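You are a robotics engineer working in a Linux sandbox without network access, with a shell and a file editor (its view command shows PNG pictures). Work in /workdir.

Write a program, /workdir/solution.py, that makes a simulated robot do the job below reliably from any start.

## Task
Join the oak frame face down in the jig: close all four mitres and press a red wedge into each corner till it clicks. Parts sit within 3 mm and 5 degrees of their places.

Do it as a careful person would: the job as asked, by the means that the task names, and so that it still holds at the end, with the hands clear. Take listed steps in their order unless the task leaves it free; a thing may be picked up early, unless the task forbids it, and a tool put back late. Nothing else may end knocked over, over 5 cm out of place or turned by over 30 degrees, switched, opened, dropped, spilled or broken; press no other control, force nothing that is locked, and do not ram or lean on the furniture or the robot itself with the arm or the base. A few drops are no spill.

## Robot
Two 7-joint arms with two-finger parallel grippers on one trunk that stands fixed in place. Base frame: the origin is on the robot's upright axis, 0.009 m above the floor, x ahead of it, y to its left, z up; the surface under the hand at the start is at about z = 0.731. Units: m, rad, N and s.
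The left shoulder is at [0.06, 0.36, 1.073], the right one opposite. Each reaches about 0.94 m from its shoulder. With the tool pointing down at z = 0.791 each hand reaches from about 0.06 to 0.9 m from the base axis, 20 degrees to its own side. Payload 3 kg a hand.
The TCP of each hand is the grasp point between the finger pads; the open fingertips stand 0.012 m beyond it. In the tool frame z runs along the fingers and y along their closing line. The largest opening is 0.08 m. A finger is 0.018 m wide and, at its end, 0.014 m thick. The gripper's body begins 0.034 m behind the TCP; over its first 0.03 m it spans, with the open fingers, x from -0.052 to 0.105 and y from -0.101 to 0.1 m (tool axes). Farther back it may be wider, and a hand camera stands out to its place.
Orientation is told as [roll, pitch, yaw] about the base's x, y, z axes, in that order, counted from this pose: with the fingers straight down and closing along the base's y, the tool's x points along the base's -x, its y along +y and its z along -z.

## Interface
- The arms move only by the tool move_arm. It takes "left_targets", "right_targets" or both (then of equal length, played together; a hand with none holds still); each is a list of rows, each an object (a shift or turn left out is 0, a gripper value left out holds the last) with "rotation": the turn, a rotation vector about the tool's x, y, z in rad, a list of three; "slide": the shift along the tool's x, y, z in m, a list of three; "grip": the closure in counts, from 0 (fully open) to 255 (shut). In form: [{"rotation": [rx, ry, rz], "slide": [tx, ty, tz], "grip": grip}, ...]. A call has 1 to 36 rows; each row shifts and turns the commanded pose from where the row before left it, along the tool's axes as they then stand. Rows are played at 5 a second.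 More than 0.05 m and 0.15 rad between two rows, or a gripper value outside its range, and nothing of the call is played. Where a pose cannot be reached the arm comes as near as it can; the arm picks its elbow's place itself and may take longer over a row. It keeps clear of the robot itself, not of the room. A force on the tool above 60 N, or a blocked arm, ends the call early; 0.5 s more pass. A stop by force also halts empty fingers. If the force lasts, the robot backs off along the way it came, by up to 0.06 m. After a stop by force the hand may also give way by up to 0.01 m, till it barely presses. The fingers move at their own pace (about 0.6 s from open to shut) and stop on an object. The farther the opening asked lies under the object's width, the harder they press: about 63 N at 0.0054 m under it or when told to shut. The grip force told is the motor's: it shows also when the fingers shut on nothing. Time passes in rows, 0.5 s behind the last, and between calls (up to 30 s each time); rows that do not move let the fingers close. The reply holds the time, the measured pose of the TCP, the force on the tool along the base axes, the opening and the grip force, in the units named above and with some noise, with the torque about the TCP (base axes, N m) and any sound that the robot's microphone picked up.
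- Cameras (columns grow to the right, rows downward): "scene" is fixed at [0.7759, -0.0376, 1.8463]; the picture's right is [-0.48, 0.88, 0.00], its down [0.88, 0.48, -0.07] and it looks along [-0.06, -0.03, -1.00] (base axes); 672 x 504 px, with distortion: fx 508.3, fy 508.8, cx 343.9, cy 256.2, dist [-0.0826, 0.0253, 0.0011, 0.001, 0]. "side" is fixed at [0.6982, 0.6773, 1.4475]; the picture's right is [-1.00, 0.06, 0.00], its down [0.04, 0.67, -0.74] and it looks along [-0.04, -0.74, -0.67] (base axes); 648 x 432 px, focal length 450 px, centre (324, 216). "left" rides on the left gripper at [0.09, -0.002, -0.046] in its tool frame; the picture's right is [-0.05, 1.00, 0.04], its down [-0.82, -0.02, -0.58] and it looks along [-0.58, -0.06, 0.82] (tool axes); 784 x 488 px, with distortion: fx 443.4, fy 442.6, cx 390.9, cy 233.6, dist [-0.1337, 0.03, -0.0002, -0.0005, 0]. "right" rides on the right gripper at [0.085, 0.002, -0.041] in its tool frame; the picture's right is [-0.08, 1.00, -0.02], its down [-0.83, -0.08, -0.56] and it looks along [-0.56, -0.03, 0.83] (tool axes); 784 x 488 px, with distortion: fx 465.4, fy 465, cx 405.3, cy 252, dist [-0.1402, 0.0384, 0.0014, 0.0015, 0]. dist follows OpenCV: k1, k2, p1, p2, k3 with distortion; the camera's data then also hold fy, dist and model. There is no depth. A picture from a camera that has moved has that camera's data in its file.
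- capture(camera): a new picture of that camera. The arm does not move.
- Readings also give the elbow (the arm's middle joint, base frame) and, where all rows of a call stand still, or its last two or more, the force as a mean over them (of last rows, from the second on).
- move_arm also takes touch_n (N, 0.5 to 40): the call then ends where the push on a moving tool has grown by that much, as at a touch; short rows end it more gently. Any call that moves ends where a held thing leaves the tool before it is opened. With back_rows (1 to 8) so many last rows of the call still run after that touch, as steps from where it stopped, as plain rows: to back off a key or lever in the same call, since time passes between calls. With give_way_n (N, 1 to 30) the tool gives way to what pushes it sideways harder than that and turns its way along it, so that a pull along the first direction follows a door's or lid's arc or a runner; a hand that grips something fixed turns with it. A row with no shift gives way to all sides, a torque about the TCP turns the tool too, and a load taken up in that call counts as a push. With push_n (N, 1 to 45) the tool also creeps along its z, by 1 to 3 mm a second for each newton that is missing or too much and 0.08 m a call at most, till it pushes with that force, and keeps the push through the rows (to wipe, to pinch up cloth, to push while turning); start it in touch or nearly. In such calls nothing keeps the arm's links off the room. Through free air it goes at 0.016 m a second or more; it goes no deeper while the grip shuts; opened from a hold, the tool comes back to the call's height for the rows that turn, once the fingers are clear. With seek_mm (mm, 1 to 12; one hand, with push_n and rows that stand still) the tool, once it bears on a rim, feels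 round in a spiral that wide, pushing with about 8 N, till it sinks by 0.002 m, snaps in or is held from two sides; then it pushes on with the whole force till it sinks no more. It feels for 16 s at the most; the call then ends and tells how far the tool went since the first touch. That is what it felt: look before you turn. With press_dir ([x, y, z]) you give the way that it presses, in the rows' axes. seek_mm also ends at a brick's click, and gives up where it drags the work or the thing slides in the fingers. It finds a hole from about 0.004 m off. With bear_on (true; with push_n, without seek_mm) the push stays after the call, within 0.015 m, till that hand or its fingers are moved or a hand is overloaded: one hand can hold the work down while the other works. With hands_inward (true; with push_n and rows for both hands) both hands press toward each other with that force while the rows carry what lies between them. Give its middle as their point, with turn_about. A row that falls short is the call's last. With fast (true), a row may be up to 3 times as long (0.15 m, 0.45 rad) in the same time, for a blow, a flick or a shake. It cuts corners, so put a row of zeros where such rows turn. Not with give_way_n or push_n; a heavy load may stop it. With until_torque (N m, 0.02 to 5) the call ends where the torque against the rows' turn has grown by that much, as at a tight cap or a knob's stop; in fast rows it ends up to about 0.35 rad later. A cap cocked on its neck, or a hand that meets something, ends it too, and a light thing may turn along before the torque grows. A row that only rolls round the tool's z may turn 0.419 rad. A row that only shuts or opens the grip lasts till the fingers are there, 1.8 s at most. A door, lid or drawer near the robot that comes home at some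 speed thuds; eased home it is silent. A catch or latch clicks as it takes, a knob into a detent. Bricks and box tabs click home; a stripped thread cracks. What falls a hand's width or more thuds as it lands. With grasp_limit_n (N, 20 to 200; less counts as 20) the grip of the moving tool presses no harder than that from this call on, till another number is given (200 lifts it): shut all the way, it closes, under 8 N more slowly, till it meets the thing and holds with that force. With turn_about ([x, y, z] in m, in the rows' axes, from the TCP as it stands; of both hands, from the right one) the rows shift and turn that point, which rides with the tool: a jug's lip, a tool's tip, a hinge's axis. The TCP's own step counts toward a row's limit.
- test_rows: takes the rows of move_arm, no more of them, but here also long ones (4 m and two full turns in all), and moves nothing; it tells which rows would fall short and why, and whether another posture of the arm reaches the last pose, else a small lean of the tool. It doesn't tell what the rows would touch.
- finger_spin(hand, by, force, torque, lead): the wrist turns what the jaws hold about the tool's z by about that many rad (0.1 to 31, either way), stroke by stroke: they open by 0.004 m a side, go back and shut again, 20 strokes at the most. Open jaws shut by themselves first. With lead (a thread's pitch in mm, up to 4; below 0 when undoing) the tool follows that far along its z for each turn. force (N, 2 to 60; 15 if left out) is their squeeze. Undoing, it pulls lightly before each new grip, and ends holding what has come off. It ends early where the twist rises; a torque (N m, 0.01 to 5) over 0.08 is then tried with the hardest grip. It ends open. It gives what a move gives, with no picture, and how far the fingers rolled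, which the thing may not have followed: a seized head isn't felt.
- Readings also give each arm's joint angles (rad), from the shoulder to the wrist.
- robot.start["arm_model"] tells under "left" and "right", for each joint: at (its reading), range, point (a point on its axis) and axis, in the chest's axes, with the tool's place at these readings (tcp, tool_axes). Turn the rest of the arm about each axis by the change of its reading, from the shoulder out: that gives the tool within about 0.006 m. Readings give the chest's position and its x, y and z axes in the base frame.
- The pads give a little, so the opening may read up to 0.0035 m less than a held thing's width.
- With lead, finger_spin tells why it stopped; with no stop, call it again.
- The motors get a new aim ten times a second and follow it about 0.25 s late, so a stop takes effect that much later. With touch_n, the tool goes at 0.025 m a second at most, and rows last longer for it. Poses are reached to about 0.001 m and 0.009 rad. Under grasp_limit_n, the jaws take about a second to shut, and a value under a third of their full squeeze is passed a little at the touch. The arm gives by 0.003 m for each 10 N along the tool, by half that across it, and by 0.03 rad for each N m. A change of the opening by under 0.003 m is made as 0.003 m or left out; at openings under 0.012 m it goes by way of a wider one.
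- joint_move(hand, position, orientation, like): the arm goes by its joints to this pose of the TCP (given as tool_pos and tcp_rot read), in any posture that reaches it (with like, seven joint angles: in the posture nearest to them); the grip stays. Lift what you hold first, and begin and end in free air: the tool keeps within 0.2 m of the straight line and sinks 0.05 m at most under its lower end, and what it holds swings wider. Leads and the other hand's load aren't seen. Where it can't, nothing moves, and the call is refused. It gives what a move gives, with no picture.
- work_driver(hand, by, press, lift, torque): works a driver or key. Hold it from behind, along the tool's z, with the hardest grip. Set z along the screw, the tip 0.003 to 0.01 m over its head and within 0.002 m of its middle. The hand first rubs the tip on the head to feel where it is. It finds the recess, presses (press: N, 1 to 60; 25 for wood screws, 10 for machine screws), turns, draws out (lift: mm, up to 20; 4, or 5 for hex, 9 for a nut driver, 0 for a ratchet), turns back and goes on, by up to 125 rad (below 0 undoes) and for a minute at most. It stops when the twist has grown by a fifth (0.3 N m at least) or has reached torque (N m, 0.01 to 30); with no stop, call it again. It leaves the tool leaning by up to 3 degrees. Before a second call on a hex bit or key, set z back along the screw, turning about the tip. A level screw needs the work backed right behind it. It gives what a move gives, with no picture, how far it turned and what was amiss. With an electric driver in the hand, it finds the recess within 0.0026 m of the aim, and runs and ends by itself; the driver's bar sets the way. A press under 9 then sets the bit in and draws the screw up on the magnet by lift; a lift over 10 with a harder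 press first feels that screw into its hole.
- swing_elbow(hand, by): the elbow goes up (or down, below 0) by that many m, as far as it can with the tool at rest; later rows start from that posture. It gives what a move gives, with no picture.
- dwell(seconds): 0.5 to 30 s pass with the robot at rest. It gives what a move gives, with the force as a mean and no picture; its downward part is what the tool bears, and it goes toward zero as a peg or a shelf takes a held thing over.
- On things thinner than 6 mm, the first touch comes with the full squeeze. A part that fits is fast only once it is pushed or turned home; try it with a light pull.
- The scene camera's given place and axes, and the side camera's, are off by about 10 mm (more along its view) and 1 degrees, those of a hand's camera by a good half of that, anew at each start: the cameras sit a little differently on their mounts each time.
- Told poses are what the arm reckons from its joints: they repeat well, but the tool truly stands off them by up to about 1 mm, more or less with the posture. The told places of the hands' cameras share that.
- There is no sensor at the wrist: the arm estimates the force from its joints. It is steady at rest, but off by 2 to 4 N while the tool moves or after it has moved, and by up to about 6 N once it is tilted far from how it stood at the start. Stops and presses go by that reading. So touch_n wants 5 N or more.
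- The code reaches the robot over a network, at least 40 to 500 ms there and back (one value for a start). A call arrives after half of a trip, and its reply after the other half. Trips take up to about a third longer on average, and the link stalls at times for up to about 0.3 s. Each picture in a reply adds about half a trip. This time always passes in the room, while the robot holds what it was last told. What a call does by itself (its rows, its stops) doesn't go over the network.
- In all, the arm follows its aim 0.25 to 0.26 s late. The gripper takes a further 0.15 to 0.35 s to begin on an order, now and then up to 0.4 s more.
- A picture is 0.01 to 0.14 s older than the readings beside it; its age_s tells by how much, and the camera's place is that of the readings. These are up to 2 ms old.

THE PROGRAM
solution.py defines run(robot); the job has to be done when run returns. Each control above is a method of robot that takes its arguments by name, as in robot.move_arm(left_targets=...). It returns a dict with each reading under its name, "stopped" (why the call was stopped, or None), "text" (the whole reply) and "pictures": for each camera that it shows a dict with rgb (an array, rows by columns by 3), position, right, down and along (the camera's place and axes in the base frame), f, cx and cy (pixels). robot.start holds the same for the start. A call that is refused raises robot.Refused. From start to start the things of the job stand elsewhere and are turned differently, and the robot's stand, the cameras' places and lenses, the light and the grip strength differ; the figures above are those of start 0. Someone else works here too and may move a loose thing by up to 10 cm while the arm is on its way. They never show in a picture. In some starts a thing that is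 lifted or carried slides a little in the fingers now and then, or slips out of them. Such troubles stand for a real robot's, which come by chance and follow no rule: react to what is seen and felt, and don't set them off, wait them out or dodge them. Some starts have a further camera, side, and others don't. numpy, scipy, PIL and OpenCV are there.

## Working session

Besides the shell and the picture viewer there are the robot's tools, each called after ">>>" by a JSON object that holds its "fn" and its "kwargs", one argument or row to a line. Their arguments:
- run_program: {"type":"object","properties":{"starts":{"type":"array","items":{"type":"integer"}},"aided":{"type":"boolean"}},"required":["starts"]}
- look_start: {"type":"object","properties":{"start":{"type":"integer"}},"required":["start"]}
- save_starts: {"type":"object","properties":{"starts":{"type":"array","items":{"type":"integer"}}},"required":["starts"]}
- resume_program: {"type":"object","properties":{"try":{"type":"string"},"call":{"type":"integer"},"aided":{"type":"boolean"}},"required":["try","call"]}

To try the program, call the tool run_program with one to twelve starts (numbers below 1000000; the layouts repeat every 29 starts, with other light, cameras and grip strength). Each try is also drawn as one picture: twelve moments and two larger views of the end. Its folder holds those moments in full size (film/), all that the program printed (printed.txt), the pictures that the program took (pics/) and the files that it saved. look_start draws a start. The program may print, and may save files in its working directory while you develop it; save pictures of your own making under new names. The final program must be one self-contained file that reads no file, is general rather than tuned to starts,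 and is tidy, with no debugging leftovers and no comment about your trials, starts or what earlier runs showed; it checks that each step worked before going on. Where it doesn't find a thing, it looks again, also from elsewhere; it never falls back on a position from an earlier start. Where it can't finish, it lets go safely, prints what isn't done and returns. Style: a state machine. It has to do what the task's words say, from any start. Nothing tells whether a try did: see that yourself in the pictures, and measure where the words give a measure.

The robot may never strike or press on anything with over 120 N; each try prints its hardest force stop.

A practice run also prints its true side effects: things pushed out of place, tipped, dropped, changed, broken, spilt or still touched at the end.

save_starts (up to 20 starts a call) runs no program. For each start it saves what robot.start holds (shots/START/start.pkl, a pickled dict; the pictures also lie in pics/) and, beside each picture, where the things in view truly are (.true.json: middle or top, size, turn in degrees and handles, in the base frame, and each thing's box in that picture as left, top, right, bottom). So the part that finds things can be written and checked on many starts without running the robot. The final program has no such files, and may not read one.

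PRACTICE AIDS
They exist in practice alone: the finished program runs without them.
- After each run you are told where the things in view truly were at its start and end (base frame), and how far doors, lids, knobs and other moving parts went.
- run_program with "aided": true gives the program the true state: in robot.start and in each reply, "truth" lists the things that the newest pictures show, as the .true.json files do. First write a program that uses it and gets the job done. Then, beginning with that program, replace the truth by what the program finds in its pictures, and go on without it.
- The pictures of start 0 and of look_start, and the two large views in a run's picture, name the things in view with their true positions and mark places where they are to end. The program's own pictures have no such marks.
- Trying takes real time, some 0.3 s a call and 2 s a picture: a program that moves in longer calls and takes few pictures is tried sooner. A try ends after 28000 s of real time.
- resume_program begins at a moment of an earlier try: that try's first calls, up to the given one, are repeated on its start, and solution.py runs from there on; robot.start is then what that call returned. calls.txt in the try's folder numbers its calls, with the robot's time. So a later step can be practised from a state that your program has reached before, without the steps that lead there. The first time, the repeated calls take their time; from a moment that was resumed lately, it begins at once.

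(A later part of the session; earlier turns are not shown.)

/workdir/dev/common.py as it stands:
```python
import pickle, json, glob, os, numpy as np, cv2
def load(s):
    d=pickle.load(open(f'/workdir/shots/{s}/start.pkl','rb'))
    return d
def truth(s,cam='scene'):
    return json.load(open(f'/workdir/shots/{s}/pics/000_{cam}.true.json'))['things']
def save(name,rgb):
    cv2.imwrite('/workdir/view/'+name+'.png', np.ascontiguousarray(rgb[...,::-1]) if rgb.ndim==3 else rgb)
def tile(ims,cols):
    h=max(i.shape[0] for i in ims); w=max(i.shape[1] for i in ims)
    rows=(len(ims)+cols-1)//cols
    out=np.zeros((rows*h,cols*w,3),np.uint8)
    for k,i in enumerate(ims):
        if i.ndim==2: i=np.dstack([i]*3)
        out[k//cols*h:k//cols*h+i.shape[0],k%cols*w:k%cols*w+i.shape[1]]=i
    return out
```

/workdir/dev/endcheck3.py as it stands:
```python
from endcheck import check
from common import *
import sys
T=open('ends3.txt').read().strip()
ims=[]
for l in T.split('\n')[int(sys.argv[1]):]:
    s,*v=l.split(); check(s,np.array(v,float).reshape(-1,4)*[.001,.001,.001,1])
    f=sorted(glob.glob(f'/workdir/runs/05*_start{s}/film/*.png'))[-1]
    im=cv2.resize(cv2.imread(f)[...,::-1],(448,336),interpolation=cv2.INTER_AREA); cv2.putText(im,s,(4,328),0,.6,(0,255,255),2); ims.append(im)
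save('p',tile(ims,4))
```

>>> {"fn": "run_program", "kwargs": {
  "starts": [3230,3231,3232,3233,3234,3235,3236,3237,3238,3239]
}}

```text
start 3230: the program ran to its end; ended at 806 s after 561 calls; force stops 0; side effects: none; picture: runs/056_start3230/film.png
truly, at the start (base frame, m): frame jig middle [0.73, -0.045, 0.743], turned -73.0 degrees; long oak side middle [0.676, 0.323, 0.75], turned -97.0 degrees; short oak side middle [0.851, -0.246, 0.75], turned -13.0 degrees; long oak side middle [0.827, -0.333, 0.75], turned -168.0 degrees; short oak side middle [0.764, 0.205, 0.75], turned -179.0 degrees; red corner wedge middle [0.613, 0.312, 0.745], turned -116.0 degrees; red corner wedge middle [0.618, 0.233, 0.745], turned 111.0 degrees; red corner wedge middle [0.643, 0.124, 0.745], turned -152.0 degrees; red corner wedge middle [0.706, 0.131, 0.745], turned 158.0 degrees; short side board middle [0.71, 0.232, 0.734], turned -75.0 degrees; long side board middle [0.806, -0.314, 0.734], turned -67.0 degrees
truly, at the end (base frame, m): frame jig middle [0.731, -0.045, 0.743], turned -73.0 degrees; long oak side middle [0.796, -0.024, 0.755], turned 107.0 degrees; short oak side middle [0.758, -0.133, 0.755], turned 17.0 degrees; long oak side middle [0.666, -0.065, 0.755], turned -73.0 degrees; short oak side middle [0.704, 0.044, 0.755], turned -163.0 degrees; red corner wedge middle [0.635, 0.026, 0.76], turned -163.0 degrees; red corner wedge middle [0.77, 0.068, 0.76], turned 107.0 degrees; red corner wedge middle [0.826, -0.115, 0.76], turned -163.0 degrees; red corner wedge middle [0.692, -0.157, 0.76], turned 107.0 degrees
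pick: the fingers missed the wedge
The frame is joined and all four wedges are home.

start 3231: the program ran to its end; ended at 850 s after 480 calls; force stops 0; side effects: none; picture: runs/056_start3231/film.png
truly, at the start (base frame, m): frame jig middle [0.652, -0.022, 0.756], turned -91.0 degrees; long oak side middle [0.674, 0.326, 0.763], turned 78.0 degrees; short oak side middle [0.773, -0.229, 0.762], turned 174.0 degrees; long oak side middle [0.538, 0.186, 0.763], turned 46.0 degrees; short oak side middle [0.79, -0.346, 0.762], turned 143.0 degrees; red corner wedge middle [0.772, -0.187, 0.758], turned 52.0 degrees; red corner wedge middle [0.658, -0.219, 0.758], turned 86.0 degrees; red corner wedge middle [0.696, -0.294, 0.758], turned 141.0 degrees; red corner wedge middle [0.667, -0.407, 0.749], turned -59.0 degrees; long side board middle [0.673, 0.264, 0.748], turned 84.0 degrees; short side board middle [0.74, -0.289, 0.747], turned -93.0 degrees
truly, at the end (base frame, m): frame jig middle [0.652, -0.022, 0.756], turned -91.0 degrees; long oak side middle [0.587, -0.02, 0.767], turned -91.0 degrees; short oak side middle [0.65, -0.112, 0.767], turned -1.0 degrees; long oak side middle [0.718, -0.023, 0.767], turned 89.0 degrees; short oak side middle [0.655, 0.068, 0.767], turned 179.0 degrees; red corner wedge middle [0.587, 0.072, 0.772], turned 179.0 degrees; red corner wedge middle [0.723, 0.069, 0.772], turned 89.0 degrees; red corner wedge middle [0.719, -0.116, 0.772], turned -1.0 degrees; red corner wedge middle [0.582, -0.113, 0.772], turned -91.0 degrees
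The frame is joined and all four wedges are home.

start 3232: the program ran to its end; ended at 858 s after 565 calls; force stops 0; side effects: none; picture: runs/056_start3232/film.png
truly, at the start (base frame, m): frame jig middle [0.752, -0.185, 0.762], turned -174.0 degrees; long oak side middle [0.758, -0.493, 0.768], turned -157.0 degrees; short oak side middle [0.666, 0.061, 0.769], turned -11.0 degrees; long oak side middle [0.764, -0.384, 0.768], turned 180.0 degrees; short oak side middle [0.682, 0.16, 0.769], turned 152.0 degrees; red corner wedge middle [0.608, 0.02, 0.764], turned 149.0 degrees; red corner wedge middle [0.681, 0.204, 0.764], turned 107.0 degrees; red corner wedge middle [0.801, 0.16, 0.764], turned 172.0 degrees; red corner wedge middle [0.666, 0.007, 0.764], turned -144.0 degrees; short side board middle [0.704, 0.099, 0.753], turned 82.0 degrees
truly, at the end (base frame, m): frame jig middle [0.752, -0.185, 0.762], turned -174.0 degrees; long oak side middle [0.76, -0.256, 0.774], turned 6.0 degrees; short oak side middle [0.85, -0.174, 0.774], turned 96.0 degrees; long oak side middle [0.745, -0.114, 0.774], turned -174.0 degrees; short oak side middle [0.655, -0.195, 0.774], turned -84.0 degrees; red corner wedge middle [0.861, -0.249, 0.779], turned 6.0 degrees; red corner wedge middle [0.659, -0.27, 0.779], turned -84.0 degrees; red corner wedge middle [0.644, -0.121, 0.779], turned 6.0 degrees; red corner wedge middle [0.845, -0.1, 0.779], turned 96.0 degrees
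start_wedge: stopped (right hand): the held thing left the tool; the commanded pose is now the measured one
The frame is joined and all four wedges are home.

start 3233: the program ran to its end; ended at 701 s after 488 calls; force stops 0; side effects: none; picture: runs/056_start3233/film.png
truly, at the start (base frame, m): frame jig middle [0.672, -0.071, 0.762], turned -76.0 degrees; long oak side middle [0.654, 0.277, 0.77], turned -62.0 degrees; short oak side middle [0.81, -0.281, 0.769], turned 33.0 degrees; long oak side middle [0.555, 0.111, 0.77], turned -165.0 degrees; short oak side middle [0.755, -0.439, 0.769], turned -10.0 degrees; red corner wedge middle [0.623, -0.43, 0.764], turned 74.0 degrees; red corner wedge middle [0.698, -0.342, 0.764], turned -3.0 degrees; red corner wedge middle [0.705, -0.479, 0.764], turned -84.0 degrees; red corner wedge middle [0.645, -0.475, 0.764], turned -55.0 degrees; long side board middle [0.624, 0.207, 0.754], turned -86.0 degrees
truly, at the end (base frame, m): frame jig middle [0.672, -0.071, 0.762], turned -76.0 degrees; long oak side middle [0.604, -0.087, 0.775], turned -76.0 degrees; short oak side middle [0.694, -0.163, 0.775], turned 14.0 degrees; long oak side middle [0.739, -0.054, 0.775], turned 104.0 degrees; short oak side middle [0.65, 0.022, 0.775], turned -166.0 degrees; red corner wedge middle [0.765, -0.149, 0.779], turned -167.0 degrees; red corner wedge middle [0.719, 0.042, 0.779], turned -77.0 degrees; red corner wedge middle [0.624, -0.182, 0.779], turned -77.0 degrees; red corner wedge middle [0.579, 0.008, 0.779], turned -167.0 degrees
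The frame is joined and all four wedges are home.

start 3234: the program ran to its end; ended at 734 s after 525 calls; force stops 0; side effects: none; picture: runs/056_start3234/film.png
truly, at the start (base frame, m): frame jig middle [0.633, -0.181, 0.752], turned -85.0 degrees; long oak side middle [0.655, -0.392, 0.759], turned -157.0 degrees; short oak side middle [0.753, 0.153, 0.759], turned 6.0 degrees; long oak side middle [0.627, -0.52, 0.759], turned -156.0 degrees; short oak side middle [0.742, 0.065, 0.759], turned 170.0 degrees; red corner wedge middle [0.622, 0.142, 0.754], turned -132.0 degrees; red corner wedge middle [0.629, 0.021, 0.754], turned -92.0 degrees; red corner wedge middle [0.738, 0.197, 0.754], turned 164.0 degrees; red corner wedge middle [0.744, 0.013, 0.754], turned -74.0 degrees; long side board middle [0.658, -0.476, 0.743], turned -91.0 degrees; short side board middle [0.702, 0.113, 0.743], turned -97.0 degrees
truly, at the end (base frame, m): frame jig middle [0.633, -0.181, 0.752], turned -85.0 degrees; long oak side middle [0.564, -0.187, 0.765], turned -85.0 degrees; short oak side middle [0.624, -0.086, 0.765], turned -175.0 degrees; long oak side middle [0.701, -0.174, 0.765], turned 95.0 degrees; short oak side middle [0.642, -0.275, 0.765], turned 5.0 degrees; red corner wedge middle [0.552, -0.09, 0.769], turned 5.0 degrees; red corner wedge middle [0.695, -0.077, 0.769], turned -85.0 degrees; red corner wedge middle [0.571, -0.284, 0.769], turned -84.0 degrees; red corner wedge middle [0.713, -0.271, 0.769], turned 4.0 degrees
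pick: the wedge is not where it was
The frame is joined and all four wedges are home.

start 3235: the program ran to its end; ended at 746 s after 505 calls; force stops 0; side effects: none; picture: runs/056_start3235/film.png
truly, at the start (base frame, m): frame jig middle [0.571, -0.202, 0.744], turned 13.0 degrees; long oak side middle [0.73, -0.482, 0.752], turned -25.0 degrees; short oak side middle [0.737, -0.409, 0.752], turned 1.0 degrees; long oak side middle [0.614, 0.09, 0.752], turned 155.0 degrees; short oak side middle [0.71, 0.179, 0.752], turned -7.0 degrees; red corner wedge middle [0.767, 0.04, 0.747], turned -121.0 degrees; red corner wedge middle [0.73, -0.579, 0.737], turned 29.0 degrees; red corner wedge middle [0.822, 0.102, 0.747], turned 45.0 degrees; red corner wedge middle [0.573, -0.565, 0.747], turned 120.0 degrees; long side board middle [0.676, -0.473, 0.735], turned 109.0 degrees
truly, at the end (base frame, m): frame jig middle [0.571, -0.202, 0.744], turned 13.0 degrees; long oak side middle [0.555, -0.131, 0.757], turned -167.0 degrees; short oak side middle [0.667, -0.179, 0.757], turned 103.0 degrees; long oak side middle [0.587, -0.272, 0.757], turned 13.0 degrees; short oak side middle [0.475, -0.224, 0.757], turned -77.0 degrees; red corner wedge middle [0.687, -0.252, 0.762], turned 14.0 degrees; red corner wedge middle [0.489, -0.298, 0.762], turned 103.0 degrees; red corner wedge middle [0.455, -0.151, 0.762], turned 13.0 degrees; red corner wedge middle [0.653, -0.105, 0.762], turned 103.0 degrees
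pick: the fingers missed the wedge
The frame is joined and all four wedges are home.

start 3236: the program ran to its end; ended at 813 s after 439 calls; force stops 0; side effects: none; picture: runs/056_start3236/film.png
truly, at the start (base frame, m): frame jig middle [0.631, -0.041, 0.761], turned -164.0 degrees; long oak side middle [0.547, 0.261, 0.768], turned 82.0 degrees; short oak side middle [0.766, -0.21, 0.769], turned -17.0 degrees; long oak side middle [0.63, 0.238, 0.768], turned 67.0 degrees; short oak side middle [0.742, -0.325, 0.769], turned -170.0 degrees; red corner wedge middle [0.634, -0.231, 0.764], turned 60.0 degrees; red corner wedge middle [0.717, -0.408, 0.764], turned -85.0 degrees; red corner wedge middle [0.639, -0.406, 0.764], turned -111.0 degrees; red corner wedge middle [0.778, -0.374, 0.764], turned -163.0 degrees; long side board middle [0.585, 0.248, 0.752], turned -37.0 degrees; short side board middle [0.72, -0.305, 0.753], turned -68.0 degrees
truly, at the end (base frame, m): frame jig middle [0.631, -0.041, 0.761], turned -164.0 degrees; long oak side middle [0.65, -0.107, 0.774], turned 16.0 degrees; short oak side middle [0.723, -0.014, 0.774], turned 106.0 degrees; long oak side middle [0.611, 0.026, 0.774], turned -164.0 degrees; short oak side middle [0.539, -0.067, 0.774], turned -74.0 degrees; red corner wedge middle [0.557, -0.138, 0.779], turned 106.0 degrees; red corner wedge middle [0.516, 0.002, 0.779], turned -164.0 degrees; red corner wedge middle [0.746, -0.083, 0.779], turned -164.0 degrees; red corner wedge middle [0.705, 0.057, 0.779], turned 106.0 degrees
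The frame is joined and all four wedges are home.

start 3237: the program ran to its end; ended at 773 s after 489 calls; force stops 0; side effects: none; picture: runs/056_start3237/film.png
truly, at the start (base frame, m): frame jig middle [0.677, -0.177, 0.75], turned -82.0 degrees; long oak side middle [0.644, -0.531, 0.757], turned 2.0 degrees; short oak side middle [0.677, 0.098, 0.756], turned 36.0 degrees; long oak side middle [0.672, -0.454, 0.757], turned -3.0 degrees; short oak side middle [0.659, 0.153, 0.756], turned 21.0 degrees; red corner wedge middle [0.622, -0.354, 0.744], turned 47.0 degrees; red corner wedge middle [0.687, -0.358, 0.744], turned 5.0 degrees; red corner wedge middle [0.633, 0.214, 0.752], turned 110.0 degrees; red corner wedge middle [0.823, 0.214, 0.752], turned -18.0 degrees; short side board middle [0.721, 0.121, 0.742], turned 92.0 degrees; long side board middle [0.669, -0.479, 0.742], turned 81.0 degrees
truly, at the end (base frame, m): frame jig middle [0.677, -0.177, 0.75], turned -82.0 degrees; long oak side middle [0.74, -0.168, 0.761], turned 98.0 degrees; short oak side middle [0.688, -0.263, 0.761], turned 8.0 degrees; long oak side middle [0.614, -0.185, 0.761], turned -82.0 degrees; short oak side middle [0.666, -0.091, 0.761], turned -172.0 degrees; red corner wedge middle [0.731, -0.079, 0.765], turned 98.0 degrees; red corner wedge middle [0.754, -0.257, 0.765], turned 8.0 degrees; red corner wedge middle [0.6, -0.097, 0.765], turned -173.0 degrees; red corner wedge middle [0.623, -0.274, 0.765], turned -82.0 degrees
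The frame is joined and all four wedges are home.

start 3238: the program ran to its end; ended at 939 s after 513 calls; force stops 0; side effects: none; picture: runs/056_start3238/film.png
truly, at the start (base frame, m): frame jig middle [0.707, -0.041, 0.749], turned -93.0 degrees; long oak side middle [0.57, 0.254, 0.756], turned -165.0 degrees; short oak side middle [0.798, -0.319, 0.755], turned 6.0 degrees; long oak side middle [0.596, 0.171, 0.756], turned -169.0 degrees; short oak side middle [0.792, -0.4, 0.755], turned -26.0 degrees; red corner wedge middle [0.837, -0.218, 0.742], turned 49.0 degrees; red corner wedge middle [0.653, -0.366, 0.75], turned -34.0 degrees; red corner wedge middle [0.764, -0.213, 0.742], turned -127.0 degrees; red corner wedge middle [0.66, -0.294, 0.75], turned 57.0 degrees; short side board middle [0.748, -0.369, 0.739], turned -92.0 degrees; long side board middle [0.605, 0.224, 0.74], turned -78.0 degrees
truly, at the end (base frame, m): frame jig middle [0.707, -0.041, 0.749], turned -93.0 degrees; long oak side middle [0.636, -0.037, 0.762], turned -92.0 degrees; short oak side middle [0.703, -0.139, 0.762], turned -3.0 degrees; long oak side middle [0.779, -0.044, 0.762], turned 87.0 degrees; short oak side middle [0.712, 0.058, 0.762], turned 177.0 degrees; red corner wedge middle [0.637, 0.065, 0.767], turned -3.0 degrees; red corner wedge middle [0.778, -0.146, 0.767], turned 177.0 degrees; red corner wedge middle [0.628, -0.139, 0.767], turned 87.0 degrees; red corner wedge middle [0.787, 0.058, 0.767], turned -93.0 degrees
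lay_side: stopped (left hand): the held thing left the tool; the commanded pose is now the measured one
pick: the wedge is not where it was
The frame is joined and all four wedges are home.

start 3239: the program ran to its end; ended at 614 s after 436 calls; force stops 0; side effects: none; picture: runs/056_start3239/film.png
truly, at the start (base frame, m): frame jig middle [0.711, -0.118, 0.757], turned -16.0 degrees; long oak side middle [0.781, 0.258, 0.764], turned 1.0 degrees; short oak side middle [0.738, -0.366, 0.764], turned -169.0 degrees; long oak side middle [0.748, 0.193, 0.764], turned -176.0 degrees; short oak side middle [0.686, -0.5, 0.764], turned -76.0 degrees; red corner wedge middle [0.702, -0.307, 0.759], turned -98.0 degrees; red corner wedge middle [0.639, -0.313, 0.759], turned -161.0 degrees; red corner wedge middle [0.76, -0.427, 0.759], turned -66.0 degrees; red corner wedge middle [0.569, -0.458, 0.759], turned -17.0 degrees; short side board middle [0.698, -0.401, 0.749], turned -102.0 degrees
truly, at the end (base frame, m): frame jig middle [0.713, -0.117, 0.757], turned -16.0 degrees; long oak side middle [0.695, -0.179, 0.768], turned -16.0 degrees; short oak side middle [0.628, -0.093, 0.768], turned -106.0 degrees; long oak side middle [0.731, -0.055, 0.768], turned 164.0 degrees; short oak side middle [0.799, -0.141, 0.768], turned 74.0 degrees; red corner wedge middle [0.782, -0.207, 0.773], turned 164.0 degrees; red corner wedge middle [0.82, -0.077, 0.773], turned 74.0 degrees; red corner wedge middle [0.644, -0.027, 0.773], turned -16.0 degrees; red corner wedge middle [0.606, -0.157, 0.773], turned 74.0 degrees
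The frame is joined and all four wedges are home.
```

>>> {"fn": "run_program", "kwargs": {
  "starts": [3240,3241,3242,3243,3244,3245,3246,3247,3248]
}}

```text
start 3240: the program ran to its end; ended at 634 s after 416 calls; force stops 0; side effects: none; picture: runs/057_start3240/film.png
truly, at the start (base frame, m): frame jig middle [0.672, -0.06, 0.747], turned 12.0 degrees; long oak side middle [0.569, 0.238, 0.754], turned -5.0 degrees; short oak side middle [0.766, -0.388, 0.754], turned 18.0 degrees; long oak side middle [0.667, 0.161, 0.754], turned -8.0 degrees; short oak side middle [0.719, -0.278, 0.754], turned 1.0 degrees; red corner wedge middle [0.645, -0.352, 0.75], turned -73.0 degrees; red corner wedge middle [0.715, -0.446, 0.75], turned -54.0 degrees; red corner wedge middle [0.648, -0.457, 0.75], turned 7.0 degrees; red corner wedge middle [0.609, -0.39, 0.75], turned -106.0 degrees; long side board middle [0.683, 0.202, 0.739], turned -99.0 degrees; short side board middle [0.683, -0.377, 0.739], turned -101.0 degrees
truly, at the end (base frame, m): frame jig middle [0.672, -0.06, 0.747], turned 12.0 degrees; long oak side middle [0.659, 0.004, 0.759], turned -168.0 degrees; short oak side middle [0.586, -0.078, 0.759], turned -78.0 degrees; long oak side middle [0.686, -0.123, 0.759], turned 12.0 degrees; short oak side middle [0.759, -0.041, 0.759], turned 102.0 degrees; red corner wedge middle [0.569, -0.013, 0.763], turned 12.0 degrees; red corner wedge middle [0.598, -0.145, 0.763], turned -78.0 degrees; red corner wedge middle [0.748, 0.026, 0.763], turned -78.0 degrees; red corner wedge middle [0.776, -0.106, 0.763], turned -167.0 degrees
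The frame is joined and all four wedges are home.

start 3241: the program ran to its end; ended at 602 s after 429 calls; force stops 0; side effects: none; picture: runs/057_start3241/film.png
truly, at the start (base frame, m): frame jig middle [0.626, -0.211, 0.744], turned -104.0 degrees; long oak side middle [0.597, -0.583, 0.751], turned -178.0 degrees; short oak side middle [0.617, 0.021, 0.751], turned -46.0 degrees; long oak side middle [0.552, -0.482, 0.751], turned -180.0 degrees; short oak side middle [0.628, 0.099, 0.751], turned 174.0 degrees; red corner wedge middle [0.636, 0.168, 0.746], turned 150.0 degrees; red corner wedge middle [0.75, -0.007, 0.746], turned 133.0 degrees; red corner wedge middle [0.695, -0.027, 0.746], turned -123.0 degrees; red corner wedge middle [0.577, 0.167, 0.746], turned 177.0 degrees; long side board middle [0.582, -0.516, 0.736], turned 94.0 degrees; short side board middle [0.65, 0.061, 0.735], turned 80.0 degrees
truly, at the end (base frame, m): frame jig middle [0.626, -0.211, 0.744], turned -104.0 degrees; long oak side middle [0.559, -0.194, 0.757], turned -104.0 degrees; short oak side middle [0.649, -0.119, 0.757], turned 166.0 degrees; long oak side middle [0.693, -0.227, 0.757], turned 76.0 degrees; short oak side middle [0.604, -0.303, 0.757], turned -14.0 degrees; red corner wedge middle [0.533, -0.288, 0.761], turned 76.0 degrees; red corner wedge middle [0.673, -0.323, 0.761], turned -14.0 degrees; red corner wedge middle [0.72, -0.133, 0.761], turned -104.0 degrees; red corner wedge middle [0.58, -0.099, 0.761], turned 166.0 degrees
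The frame is joined and all four wedges are home.

start 3242: the program ran to its end; ended at 1166 s after 593 calls; force stops 0; side effects: none; picture: runs/057_start3242/film.png
truly, at the start (base frame, m): frame jig middle [0.644, -0.173, 0.744], turned -24.0 degrees; long oak side middle [0.783, 0.209, 0.75], turned -17.0 degrees; short oak side middle [0.715, 0.17, 0.75], turned 19.0 degrees; long oak side middle [0.699, -0.515, 0.75], turned -143.0 degrees; short oak side middle [0.741, 0.07, 0.75], turned -179.0 degrees; red corner wedge middle [0.616, 0.116, 0.746], turned -65.0 degrees; red corner wedge middle [0.555, 0.213, 0.746], turned -115.0 degrees; red corner wedge middle [0.544, 0.168, 0.746], turned -89.0 degrees; red corner wedge middle [0.636, 0.068, 0.746], turned 121.0 degrees; short side board middle [0.666, 0.153, 0.736], turned -111.0 degrees; long side board middle [0.665, -0.464, 0.736], turned -69.0 degrees
truly, at the end (base frame, m): frame jig middle [0.643, -0.174, 0.744], turned -25.0 degrees; long oak side middle [0.616, -0.231, 0.755], turned -25.0 degrees; short oak side middle [0.565, -0.138, 0.755], turned -115.0 degrees; long oak side middle [0.669, -0.118, 0.755], turned 155.0 degrees; short oak side middle [0.72, -0.211, 0.755], turned 65.0 degrees; red corner wedge middle [0.695, -0.271, 0.759], turned 155.0 degrees; red corner wedge middle [0.535, -0.196, 0.759], turned 65.0 degrees; red corner wedge middle [0.59, -0.078, 0.759], turned -25.0 degrees; red corner wedge middle [0.751, -0.153, 0.759], turned -115.0 degrees
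lay_side: stopped in row 3 (right hand): the held thing left the tool; the commanded pose is now the measured one
lay_side: stopped (right hand): the held thing left the tool; the commanded pose is now the measured one
The frame is joined and all four wedges are home.

start 3243: the program ran to its end; ended at 878 s after 612 calls; force stops 0; side effects: none; picture: runs/057_start3243/film.png
truly, at the start (base frame, m): frame jig middle [0.622, -0.203, 0.752], turned -167.0 degrees; long oak side middle [0.858, 0.165, 0.757], turned -171.0 degrees; short oak side middle [0.599, 0.077, 0.76], turned 178.0 degrees; long oak side middle [0.69, -0.448, 0.759], turned -11.0 degrees; short oak side middle [0.632, 0.164, 0.76], turned 176.0 degrees; red corner wedge middle [0.654, -0.598, 0.746], turned 26.0 degrees; red corner wedge middle [0.672, 0.205, 0.755], turned -78.0 degrees; red corner wedge middle [0.737, 0.084, 0.755], turned 27.0 degrees; red corner wedge middle [0.628, 0.223, 0.755], turned -77.0 degrees; short side board middle [0.664, 0.106, 0.744], turned 67.0 degrees; long side board middle [0.674, -0.481, 0.744], turned 75.0 degrees
truly, at the end (base frame, m): frame jig middle [0.623, -0.203, 0.752], turned -167.0 degrees; long oak side middle [0.637, -0.267, 0.764], turned 13.0 degrees; short oak side middle [0.71, -0.183, 0.764], turned 103.0 degrees; long oak side middle [0.609, -0.14, 0.764], turned -167.0 degrees; short oak side middle [0.536, -0.223, 0.764], turned -77.0 degrees; red corner wedge middle [0.728, -0.249, 0.768], turned 13.0 degrees; red corner wedge middle [0.518, -0.157, 0.768], turned -167.0 degrees; red corner wedge middle [0.548, -0.29, 0.768], turned -77.0 degrees; red corner wedge middle [0.698, -0.116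, 0.768], turned 103.0 degrees
lay_side: stopped (right hand): the held thing left the tool; the commanded pose is now the measured one
pick: the short side is not where it was
The frame is joined and all four wedges are home.

start 3244: the program ran to its end; ended at 945 s after 637 calls; force stops 0; side effects: none; picture: runs/057_start3244/film.png
truly, at the start (base frame, m): frame jig middle [0.69, -0.064, 0.755], turned -180.0 degrees; long oak side middle [0.703, 0.299, 0.762], turned 170.0 degrees; short oak side middle [0.729, -0.278, 0.762], turned 25.0 degrees; long oak side middle [0.732, 0.208, 0.762], turned -159.0 degrees; short oak side middle [0.758, -0.398, 0.762], turned 179.0 degrees; red corner wedge middle [0.568, -0.295, 0.757], turned 109.0 degrees; red corner wedge middle [0.633, -0.437, 0.757], turned -113.0 degrees; red corner wedge middle [0.666, -0.247, 0.757], turned 10.0 degrees; red corner wedge middle [0.789, -0.444, 0.757], turned 105.0 degrees; short side board middle [0.699, -0.354, 0.745], turned -73.0 degrees; long side board middle [0.706, 0.232, 0.745], turned -75.0 degrees
truly, at the end (base frame, m): frame jig middle [0.69, -0.064, 0.755], turned -180.0 degrees; long oak side middle [0.69, 0.008, 0.768], turned -180.0 degrees; short oak side middle [0.788, -0.063, 0.768], turned 90.0 degrees; long oak side middle [0.69, -0.135, 0.768], turned 0.0 degrees; short oak side middle [0.592, -0.064, 0.768], turned -90.0 degrees; red corner wedge middle [0.589, 0.011, 0.772], turned 180.0 degrees; red corner wedge middle [0.791, -0.138, 0.772], turned -180.0 degrees; red corner wedge middle [0.589, -0.138, 0.772], turned -90.0 degrees; red corner wedge middle [0.791, 0.011, 0.772], turned 90.0 degrees
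start_wedge: stopped in row 3 (right hand): the held thing left the tool; the commanded pose is now the measured one
pick: the fingers missed the wedge
The frame is joined and all four wedges are home.

start 3245: the program ran to its end; ended at 727 s after 484 calls; force stops 0; side effects: none; picture: runs/057_start3245/film.png
truly, at the start (base frame, m): frame jig middle [0.707, -0.135, 0.76], turned -173.0 degrees; long oak side middle [0.711, -0.502, 0.768], turned 11.0 degrees; short oak side middle [0.8, -0.313, 0.758], turned 5.0 degrees; long oak side middle [0.697, -0.408, 0.768], turned 8.0 degrees; short oak side middle [0.688, 0.234, 0.768], turned 171.0 degrees; red corner wedge middle [0.658, 0.284, 0.763], turned 40.0 degrees; red corner wedge middle [0.827, 0.17, 0.763], turned 176.0 degrees; red corner wedge middle [0.59, 0.186, 0.763], turned 177.0 degrees; red corner wedge middle [0.68, 0.102, 0.763], turned 80.0 degrees; short side board middle [0.691, 0.168, 0.752], turned 51.0 degrees; long side board middle [0.709, -0.437, 0.752], turned 96.0 degrees
truly, at the end (base frame, m): frame jig middle [0.707, -0.135, 0.76], turned -173.0 degrees; long oak side middle [0.716, -0.2, 0.772], turned 7.0 degrees; short oak side middle [0.798, -0.123, 0.772], turned 97.0 degrees; long oak side middle [0.699, -0.068, 0.772], turned -173.0 degrees; short oak side middle [0.617, -0.146, 0.772], turned -83.0 degrees; red corner wedge middle [0.605, -0.077, 0.777], turned -173.0 degrees; red corner wedge middle [0.623, -0.215, 0.777], turned 97.0 degrees; red corner wedge middle [0.809, -0.191, 0.777], turned -172.0 degrees; red corner wedge middle [0.792, -0.054, 0.777], turned 98.0 degrees
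The frame is joined and all four wedges are home.

start 3246: the program ran to its end; ended at 739 s after 502 calls; force stops 0; side effects: none; picture: runs/057_start3246/film.png
truly, at the start (base frame, m): frame jig middle [0.68, -0.041, 0.742], turned -167.0 degrees; long oak side middle [0.629, 0.39, 0.75], turned -34.0 degrees; short oak side middle [0.759, -0.266, 0.75], turned 172.0 degrees; long oak side middle [0.617, 0.23, 0.75], turned -165.0 degrees; short oak side middle [0.865, -0.365, 0.75], turned -56.0 degrees; red corner wedge middle [0.6, -0.229, 0.746], turned 145.0 degrees; red corner wedge middle [0.675, -0.347, 0.746], turned 102.0 degrees; red corner wedge middle [0.703, -0.397, 0.746], turned 141.0 degrees; red corner wedge middle [0.641, -0.412, 0.746], turned 53.0 degrees; long side board middle [0.611, 0.285, 0.735], turned -67.0 degrees
truly, at the end (base frame, m): frame jig middle [0.68, -0.041, 0.742], turned -167.0 degrees; long oak side middle [0.666, 0.021, 0.754], turned -167.0 degrees; short oak side middle [0.765, -0.022, 0.754], turned 103.0 degrees; long oak side middle [0.694, -0.103, 0.754], turned 13.0 degrees; short oak side middle [0.595, -0.061, 0.754], turned -77.0 degrees; red corner wedge middle [0.607, -0.126, 0.758], turned -77.0 degrees; red corner wedge middle [0.753, 0.043, 0.758], turned 103.0 degrees; red corner wedge middle [0.578, 0.003, 0.758], turned 12.0 degrees; red corner wedge middle [0.783, -0.086, 0.758], turned -166.0 degrees
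The frame is joined and all four wedges are home.

start 3247: the program ran to its end; ended at 886 s after 520 calls; force stops 0; side effects: none; picture: runs/057_start3247/film.png
truly, at the start (base frame, m): frame jig middle [0.774, -0.084, 0.757], turned -85.0 degrees; long oak side middle [0.877, -0.398, 0.764], turned -36.0 degrees; short oak side middle [0.807, -0.312, 0.764], turned -171.0 degrees; long oak side middle [0.814, 0.106, 0.763], turned -2.0 degrees; short oak side middle [0.842, 0.251, 0.764], turned -7.0 degrees; red corner wedge middle [0.697, -0.42, 0.76], turned -134.0 degrees; red corner wedge middle [0.748, -0.361, 0.76], turned 166.0 degrees; red corner wedge middle [0.759, -0.454, 0.76], turned -41.0 degrees; red corner wedge middle [0.677, -0.289, 0.76], turned 51.0 degrees; short side board middle [0.786, -0.382, 0.749], turned -97.0 degrees; long side board middle [0.825, 0.214, 0.748], turned -106.0 degrees
truly, at the end (base frame, m): frame jig middle [0.774, -0.084, 0.757], turned -85.0 degrees; long oak side middle [0.842, -0.078, 0.77], turned 95.0 degrees; short oak side middle [0.765, 0.011, 0.77], turned -175.0 degrees; long oak side middle [0.705, -0.09, 0.77], turned -85.0 degrees; short oak side middle [0.782, -0.179, 0.77], turned 5.0 degrees; red corner wedge middle [0.837, 0.02, 0.774], turned 95.0 degrees; red corner wedge middle [0.693, 0.008, 0.774], turned 5.0 degrees; red corner wedge middle [0.854, -0.175, 0.774], turned 5.0 degrees; red corner wedge middle [0.71, -0.188, 0.774], turned 95.0 degrees
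lay_side: the short side does not lie true in its seat
The frame is joined and all four wedges are home.

start 3248: the program ran to its end; ended at 954 s after 568 calls; force stops 0; side effects: none; picture: runs/057_start3248/film.png
truly, at the start (base frame, m): frame jig middle [0.735, -0.062, 0.744], turned 152.0 degrees; long oak side middle [0.792, -0.421, 0.751], turned -169.0 degrees; short oak side middle [0.705, 0.183, 0.751], turned 0.0 degrees; long oak side middle [0.845, -0.284, 0.751], turned -21.0 degrees; short oak side middle [0.923, -0.418, 0.751], turned -89.0 degrees; red corner wedge middle [0.794, 0.203, 0.746], turned 85.0 degrees; red corner wedge middle [0.77, 0.314, 0.746], turned 126.0 degrees; red corner wedge middle [0.743, 0.107, 0.746], turned 45.0 degrees; red corner wedge middle [0.795, 0.29, 0.746], turned 104.0 degrees; short side board middle [0.747, 0.209, 0.736], turned 81.0 degrees
truly, at the end (base frame, m): frame jig middle [0.735, -0.061, 0.744], turned 152.0 degrees; long oak side middle [0.764, -0.005, 0.755], turned 152.0 degrees; short oak side middle [0.812, -0.101, 0.755], turned 62.0 degrees; long oak side middle [0.706, -0.118, 0.755], turned -28.0 degrees; short oak side middle [0.658, -0.021, 0.755], turned -118.0 degrees; red corner wedge middle [0.686, 0.039, 0.759], turned -28.0 degrees; red corner wedge middle [0.625, -0.079, 0.759], turned 62.0 degrees; red corner wedge middle [0.845, -0.044, 0.759], turned 63.0 degrees; red corner wedge middle [0.784, -0.162, 0.759], turned 153.0 degrees
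lay_side: stopped in row 3 (right hand): the held thing left the tool; the commanded pose is now the measured one
The frame is joined and all four wedges are home.
```

```bash
cd /workdir/dev && cat > ends3.txt <<'E'
3210 712 -117 757 -16 694 -180 768 -16 626 -93 768 -106 730 -55 768 164 797 -142 768 74 781 -208 773 164 818 -78 773 74 642 -27 773 -16 605 -157 773 74
3211 672 -59 747 12 659 4 759 -168 586 -78 759 -78 686 -122 759 12 759 -40 759 102 569 -13 763 12 597 -144 763 -78 776 -106 763 12 747 26 763 -78
3212 626 -211 744 -104 559 -194 757 -104 649 -119 757 166 693 -227 757 76 604 -303 757 -14 580 -99 761 166 673 -323 761 -13 720 -133 761 -104 533 -289 761 -103
3213 644 -173 744 -24 619 -231 755 -24 566 -139 755 -114 670 -116 755 156 723 -208 755 66 699 -269 759 156 537 -197 759 -115 590 -78 759 -25 752 -149 759 -113
3214 623 -205 752 -168 637 -269 764 12 710 -186 764 102 609 -141 764 -168 536 -224 764 -78 728 -252 768 -168 547 -291 768 -78 699 -119 768 102 518 -158 768 12
3215 690 -64 755 -180 690 8 768 -180 788 -63 768 90 690 -135 768 0 592 -64 768 -90 589 -139 772 90 791 -138 772 -180 791 11 772 -90 588 11 772 0
3216 708 -135 760 -173 716 -201 772 8 799 -123 772 97 699 -69 772 -173 617 -147 772 -83 606 -79 777 -173 623 -216 777 -82 810 -192 777 -173 793 -54 777 -83
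3217 680 -41 742 -167 666 21 754 -167 765 -22 754 103 695 -103 754 13 596 -61 754 -77 783 -86 758 -167 753 43 758 104 578 3 758 12 608 -126 758 103
3219 735 -61 744 152 764 -5 755 152 812 -102 755 62 706 -117 755 -28 658 -21 755 -118 686 39 759 -28 625 -78 759 63 845 -45 759 62 784 -162 759 152
3220 707 -120 756 89 641 -119 768 -91 705 -211 768 -1 773 -121 768 89 708 -29 768 179 639 -25 772 -1 774 -215 772 -1 777 -28 772 -91 636 -213 772 89
3221 669 -207 746 175 676 -137 758 175 573 -198 759 -95 663 -277 758 -5 765 -216 759 85 577 -125 763 174 775 -143 763 -95 761 -289 763 175 563 -271 763 85
3222 684 13 754 81 756 2 767 81 669 -86 767 -9 612 24 767 -98 699 112 767 172 624 126 772 -9 744 -100 772 -9 594 -77 772 81 775 104 772 81
3223 611 -40 761 -4 607 -103 772 -3 697 -45 772 87 614 23 772 176 524 -35 772 -93 696 -111 777 176 704 20 777 -93 525 32 777 176 518 -100 777 -94
3224 614 -2 745 -83 679 5 757 97 604 87 757 -173 549 -10 757 -83 624 -92 757 7 557 -102 762 97 536 82 762 -175 692 -87 762 -173 671 97 762 -83
3225 587 -148 756 76 522 -131 768 -104 609 -59 768 166 651 -164 768 76 565 -236 768 -14 677 -73 772 -104 497 -222 772 -104 631 -256 772 167 542 -39 772 166
3226 723 -2 763 -15 706 -68 775 -15 813 -26 775 75 741 63 775 165 633 21 775 -105 798 -95 779 -15 834 41 779 75 648 90 779 165 612 -47 779 -105
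3227 755 -104 758 -82 690 -112 770 -82 767 -193 770 8 820 -95 770 98 743 -14 770 -172 836 -187 775 -173 675 -20 775 -172 700 -205 775 97 811 -2 775 -82
3228 656 -56 747 -96 725 -62 760 84 665 40 760 174 587 -49 760 -96 647 -151 760 -6 593 50 764 174 719 -161 764 -6 574 -146 764 -96 738 36 764 84
3229 665 -105 757 -92 594 -102 770 -92 668 -7 770 178 736 -107 770 88 662 -202 770 -2 588 -203 774 88 594 -2 774 178 736 -207 774 178 742 -7 774 -92
3230 731 -45 743 -73 796 -24 755 107 758 -133 755 17 666 -65 755 -73 704 44 755 -163 635 26 760 -163 770 68 760 107 826 -115 760 -163 692 -157 760 107
3231 652 -22 756 -91 587 -20 767 -91 650 -112 767 -1 718 -23 767 89 655 68 767 179 587 72 772 179 723 69 772 89 719 -116 772 -1 582 -113 772 -91
3232 752 -185 762 -174 760 -256 774 6 850 -174 774 96 745 -114 774 -174 655 -195 774 -84 861 -249 779 6 659 -270 779 -84 644 -121 779 6 845 -100 779 96
3233 672 -71 762 -76 604 -87 775 -76 694 -163 775 14 739 -54 775 104 650 22 775 -166 765 -149 779 -167 719 42 779 -77 624 -182 779 -77 579 8 779 -167
3234 633 -181 752 -85 564 -187 765 -85 624 -86 765 -175 701 -174 765 95 642 -275 765 5 552 -90 769 5 695 -77 769 -85 571 -284 769 -84 713 -271 769 4
3235 571 -202 744 13 555 -131 757 -167 667 -179 757 103 587 -272 757 13 475 -224 757 -77 687 -252 762 14 489 -298 762 103 455 -151 762 13 653 -105 762 103
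3236 631 -41 761 -164 650 -107 774 16 723 -14 774 106 611 26 774 -164 539 -67 774 -74 557 -138 779 106 516 2 779 -164 746 -83 779 -164 705 57 779 106
3237 677 -177 750 -82 740 -168 761 98 688 -263 761 8 614 -185 761 -82 666 -91 761 -172 731 -79 765 98 754 -257 765 8 600 -97 765 -173 623 -274 765 -82
3238 707 -41 749 -93 636 -37 762 -92 703 -139 762 -3 779 -44 762 87 712 58 762 177 637 65 767 -3 778 -146 767 177 628 -139 767 87 787 58 767 -93
3239 713 -117 757 -16 695 -179 768 -16 628 -93 768 -106 731 -55 768 164 799 -141 768 74 782 -207 773 164 820 -77 773 74 644 -27 773 -16 606 -157 773 74
3240 672 -60 747 12 659 4 759 -168 586 -78 759 -78 686 -123 759 12 759 -41 759 102 569 -13 763 12 598 -145 763 -78 748 26 763 -78 776 -106 763 -167
3241 626 -211 744 -104 559 -194 757 -104 649 -119 757 166 693 -227 757 76 604 -303 757 -14 533 -288 761 76 673 -323 761 -14 720 -133 761 -104 580 -99 761 166
3242 643 -174 744 -25 616 -231 755 -25 565 -138 755 -115 669 -118 755 155 720 -211 755 65 695 -271 759 155 535 -196 759 65 590 -78 759 -25 751 -153 759 -115
3243 623 -203 752 -167 637 -267 764 13 710 -183 764 103 609 -140 764 -167 536 -223 764 -77 728 -249 768 13 518 -157 768 -167 548 -290 768 -77 698 -116 768 103
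3244 690 -64 755 -180 690 8 768 -180 788 -63 768 90 690 -135 768 0 592 -64 768 -90 589 11 772 180 791 -138 772 -180 589 -138 772 -90 791 11 772 90
3245 707 -135 760 -173 716 -200 772 7 798 -123 772 97 699 -68 772 -173 617 -146 772 -83 605 -77 777 -173 623 -215 777 97 809 -191 777 -172 792 -54 777 98
3246 680 -41 742 -167 666 21 754 -167 765 -22 754 103 694 -103 754 13 595 -61 754 -77 607 -126 758 -77 753 43 758 103 578 3 758 12 783 -86 758 -166
3247 774 -84 757 -85 842 -78 770 95 765 11 770 -175 705 -90 770 -85 782 -179 770 5 837 20 774 95 693 8 774 5 854 -175 774 5 710 -188 774 95
3248 735 -61 744 152 764 -5 755 152 812 -101 755 62 706 -118 755 -28 658 -21 755 -118 686 39 759 -28 625 -79 759 62 845 -44 759 63 784 -162 759 153
E
sed -i 's/(448,336)/(320,240)/; s/(4,328)/(4,232)/; s/tile(ims,4)/tile(ims,6)/' endcheck3.py; python endcheck3.py 0; python endcheck3.py 9 >/dev/null
cd /workdir; cat runs/05[567]_*/printed.txt | sed -E 's/stopped.*the held thing left.*/SLIP/' | sort | uniq -c; grep -l "left the tool" runs/05[567]_*/printed.txt | wc -l
cmp solution.py runs/057_start3248/solution.py && cmp solution.py runs/055_start3220/solution.py && echo "same file"; grep -nE "open\(|pickle|truth|DEV" solution.py; head -30 solution.py
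```

```text
3210 scale 0.966 max xy off 1.0 mm, max turn off 0 deg side z [11. 11. 11. 11.] wedge above side [5. 5. 5. 5.]
3211 scale 0.961 max xy off 0.7 mm, max turn off 0 deg side z [12. 12. 12. 12.] wedge above side [4. 4. 4. 4.]
3212 scale 1.030 max xy off 0.7 mm, max turn off 1 deg side z [13. 13. 13. 13.] wedge above side [4. 4. 4. 4.]
3213 scale 0.933 max xy off 0.9 mm, max turn off 1 deg side z [11. 11. 11. 11.] wedge above side [4. 4. 4. 4.]
3214 scale 0.973 max xy off 0.5 mm, max turn off 0 deg side z [12. 12. 12. 12.] wedge above side [4. 4. 4. 4.]
3215 scale 1.066 max xy off 0.8 mm, max turn off 0 deg side z [13. 13. 13. 13.] wedge above side [4. 4. 4. 4.]
3216 scale 0.993 max xy off 0.9 mm, max turn off 1 deg side z [12. 12. 12. 12.] wedge above side [5. 5. 5. 5.]
3217 scale 0.945 max xy off 1.0 mm, max turn off 1 deg side z [12. 12. 12. 12.] wedge above side [4. 4. 4. 4.]
3219 scale 0.945 max xy off 0.8 mm, max turn off 1 deg side z [11. 11. 11. 11.] wedge above side [4. 4. 4. 4.]
3220 scale 0.987 max xy off 0.9 mm, max turn off 0 deg side z [12. 12. 12. 12.] wedge above side [4. 4. 4. 4.]
3221 scale 1.047 max xy off 0.5 mm, max turn off 1 deg side z [12. 13. 12. 13.] wedge above side [4.5 4.5 4.5 4.5]
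3222 scale 1.086 max xy off 0.8 mm, max turn off 1 deg side z [13. 13. 13. 13.] wedge above side [5. 5. 5. 5.]
3223 scale 0.941 max xy off 1.1 mm, max turn off 1 deg side z [11. 11. 11. 11.] wedge above side [5. 5. 5. 5.]
3224 scale 0.975 max xy off 0.9 mm, max turn off 2 deg side z [12. 12. 12. 12.] wedge above side [5. 5. 5. 5.]
3225 scale 0.992 max xy off 1.0 mm, max turn off 1 deg side z [12. 12. 12. 12.] wedge above side [4. 4. 4. 4.]
3226 scale 1.011 max xy off 1.1 mm, max turn off 0 deg side z [12. 12. 12. 12.] wedge above side [4. 4. 4. 4.]
3227 scale 0.981 max xy off 0.9 mm, max turn off 1 deg side z [12. 12. 12. 12.] wedge above side [5. 5. 5. 5.]
3228 scale 1.040 max xy off 1.1 mm, max turn off 0 deg side z [13. 13. 13. 13.] wedge above side [4. 4. 4. 4.]
3229 scale 1.058 max xy off 0.8 mm, max turn off 0 deg side z [13. 13. 13. 13.] wedge above side [4. 4. 4. 4.]
3230 scale 1.008 max xy off 1.0 mm, max turn off 0 deg side z [12. 12. 12. 12.] wedge above side [5. 5. 5. 5.]
3231 scale 0.976 max xy off 1.1 mm, max turn off 0 deg side z [11. 11. 11. 11.] wedge above side [5. 5. 5. 5.]
3232 scale 1.067 max xy off 0.8 mm, max turn off 0 deg side z [12. 12. 12. 12.] wedge above side [5. 5. 5. 5.]
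3233 scale 1.032 max xy off 1.4 mm, max turn off 1 deg side z [13. 13. 13. 13.] wedge above side [4. 4. 4. 4.]
3234 scale 1.026 max xy off 1.0 mm, max turn off 1 deg side z [13. 13. 13. 13.] wedge above side [4. 4. 4. 4.]
3235 scale 1.073 max xy off 1.0 mm, max turn off 1 deg side z [13. 13. 13. 13.] wedge above side [5. 5. 5. 5.]
3236 scale 1.038 max xy off 0.9 mm, max turn off 0 deg side z [13. 13. 13. 13.] wedge above side [5. 5. 5. 5.]
3237 scale 0.943 max xy off 0.7 mm, max turn off 1 deg side z [11. 11. 11. 11.] wedge above side [4. 4. 4. 4.]
3238 scale 1.073 max xy off 1.0 mm, max turn off 1 deg side z [13. 13. 13. 13.] wedge above side [5. 5. 5. 5.]
3239 scale 0.965 max xy off 0.7 mm, max turn off 0 deg side z [11. 11. 11. 11.] wedge above side [5. 5. 5. 5.]
3240 scale 0.963 max xy off 1.2 mm, max turn off 1 deg side z [12. 12. 12. 12.] wedge above side [4. 4. 4. 4.]
3241 scale 1.029 max xy off 0.7 mm, max turn off 0 deg side z [13. 13. 13. 13.] wedge above side [4. 4. 4. 4.]
3242 scale 0.932 max xy off 0.9 mm, max turn off 0 deg side z [11. 11. 11. 11.] wedge above side [4. 4. 4. 4.]
3243 scale 0.972 max xy off 0.6 mm, max turn off 0 deg side z [12. 12. 12. 12.] wedge above side [4. 4. 4. 4.]
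3244 scale 1.064 max xy off 0.8 mm, max turn off 0 deg side z [13. 13. 13. 13.] wedge above side [4. 4. 4. 4.]
3245 scale 0.990 max xy off 1.2 mm, max turn off 1 deg side z [12. 12. 12. 12.] wedge above side [5. 5. 5. 5.]
3246 scale 0.947 max xy off 0.7 mm, max turn off 1 deg side z [12. 12. 12. 12.] wedge above side [4. 4. 4. 4.]
3247 scale 1.033 max xy off 0.9 mm, max turn off 0 deg side z [13. 13. 13. 13.] wedge above side [4. 4. 4. 4.]
3248 scale 0.945 max xy off 0.9 mm, max turn off 1 deg side z [11. 11. 11. 11.] wedge above side [4. 4. 4. 4.]
     29 The frame is joined and all four wedges are home.
      2 feel_wedge: a wedge does not click and seems to be upside down
      6 lay_side: SLIP
      1 lay_side: the short side does not lie true in its seat
      5 pick: the fingers missed the wedge
      1 pick: the long side is not where it was
      1 pick: the short side is not where it was
      2 pick: the wedge is not where it was
      5 start_wedge: SLIP
8
same file
"""Join the oak frame in its jig: lay in the four mitred sides, then press a wedge into each corner.

The hand cameras are calibrated on the table's grain, and things are measured by fitting their edges to the pictures.
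Bench keeps what is known and plans grips and pushes. Job is the state machine; its usual course is

    find_jig > calibrate > fit_jig > survey > choose
    choose > sight_place > pick > lay_side                     for each side
    choose > sight_place > pick > start_wedge > feel_wedge     for each wedge
    choose > press_wedge                                       for each wedge
    choose > check_frame > leave

A step that fails its check leads to recover > survey > choose. Parts that lie badly are first brought into a better
position by lay_aside, hand_over, shove or settle_side.
"""
import copy
import itertools
from collections import namedtuple
from dataclasses import dataclass, replace
from functools import lru_cache

import cv2
import numpy as np
from scipy import ndimage
from scipy.optimize import least_squares
from scipy.spatial.transform import Rotation

MM = 0.001
X, Y, Z = np.eye(3)
```

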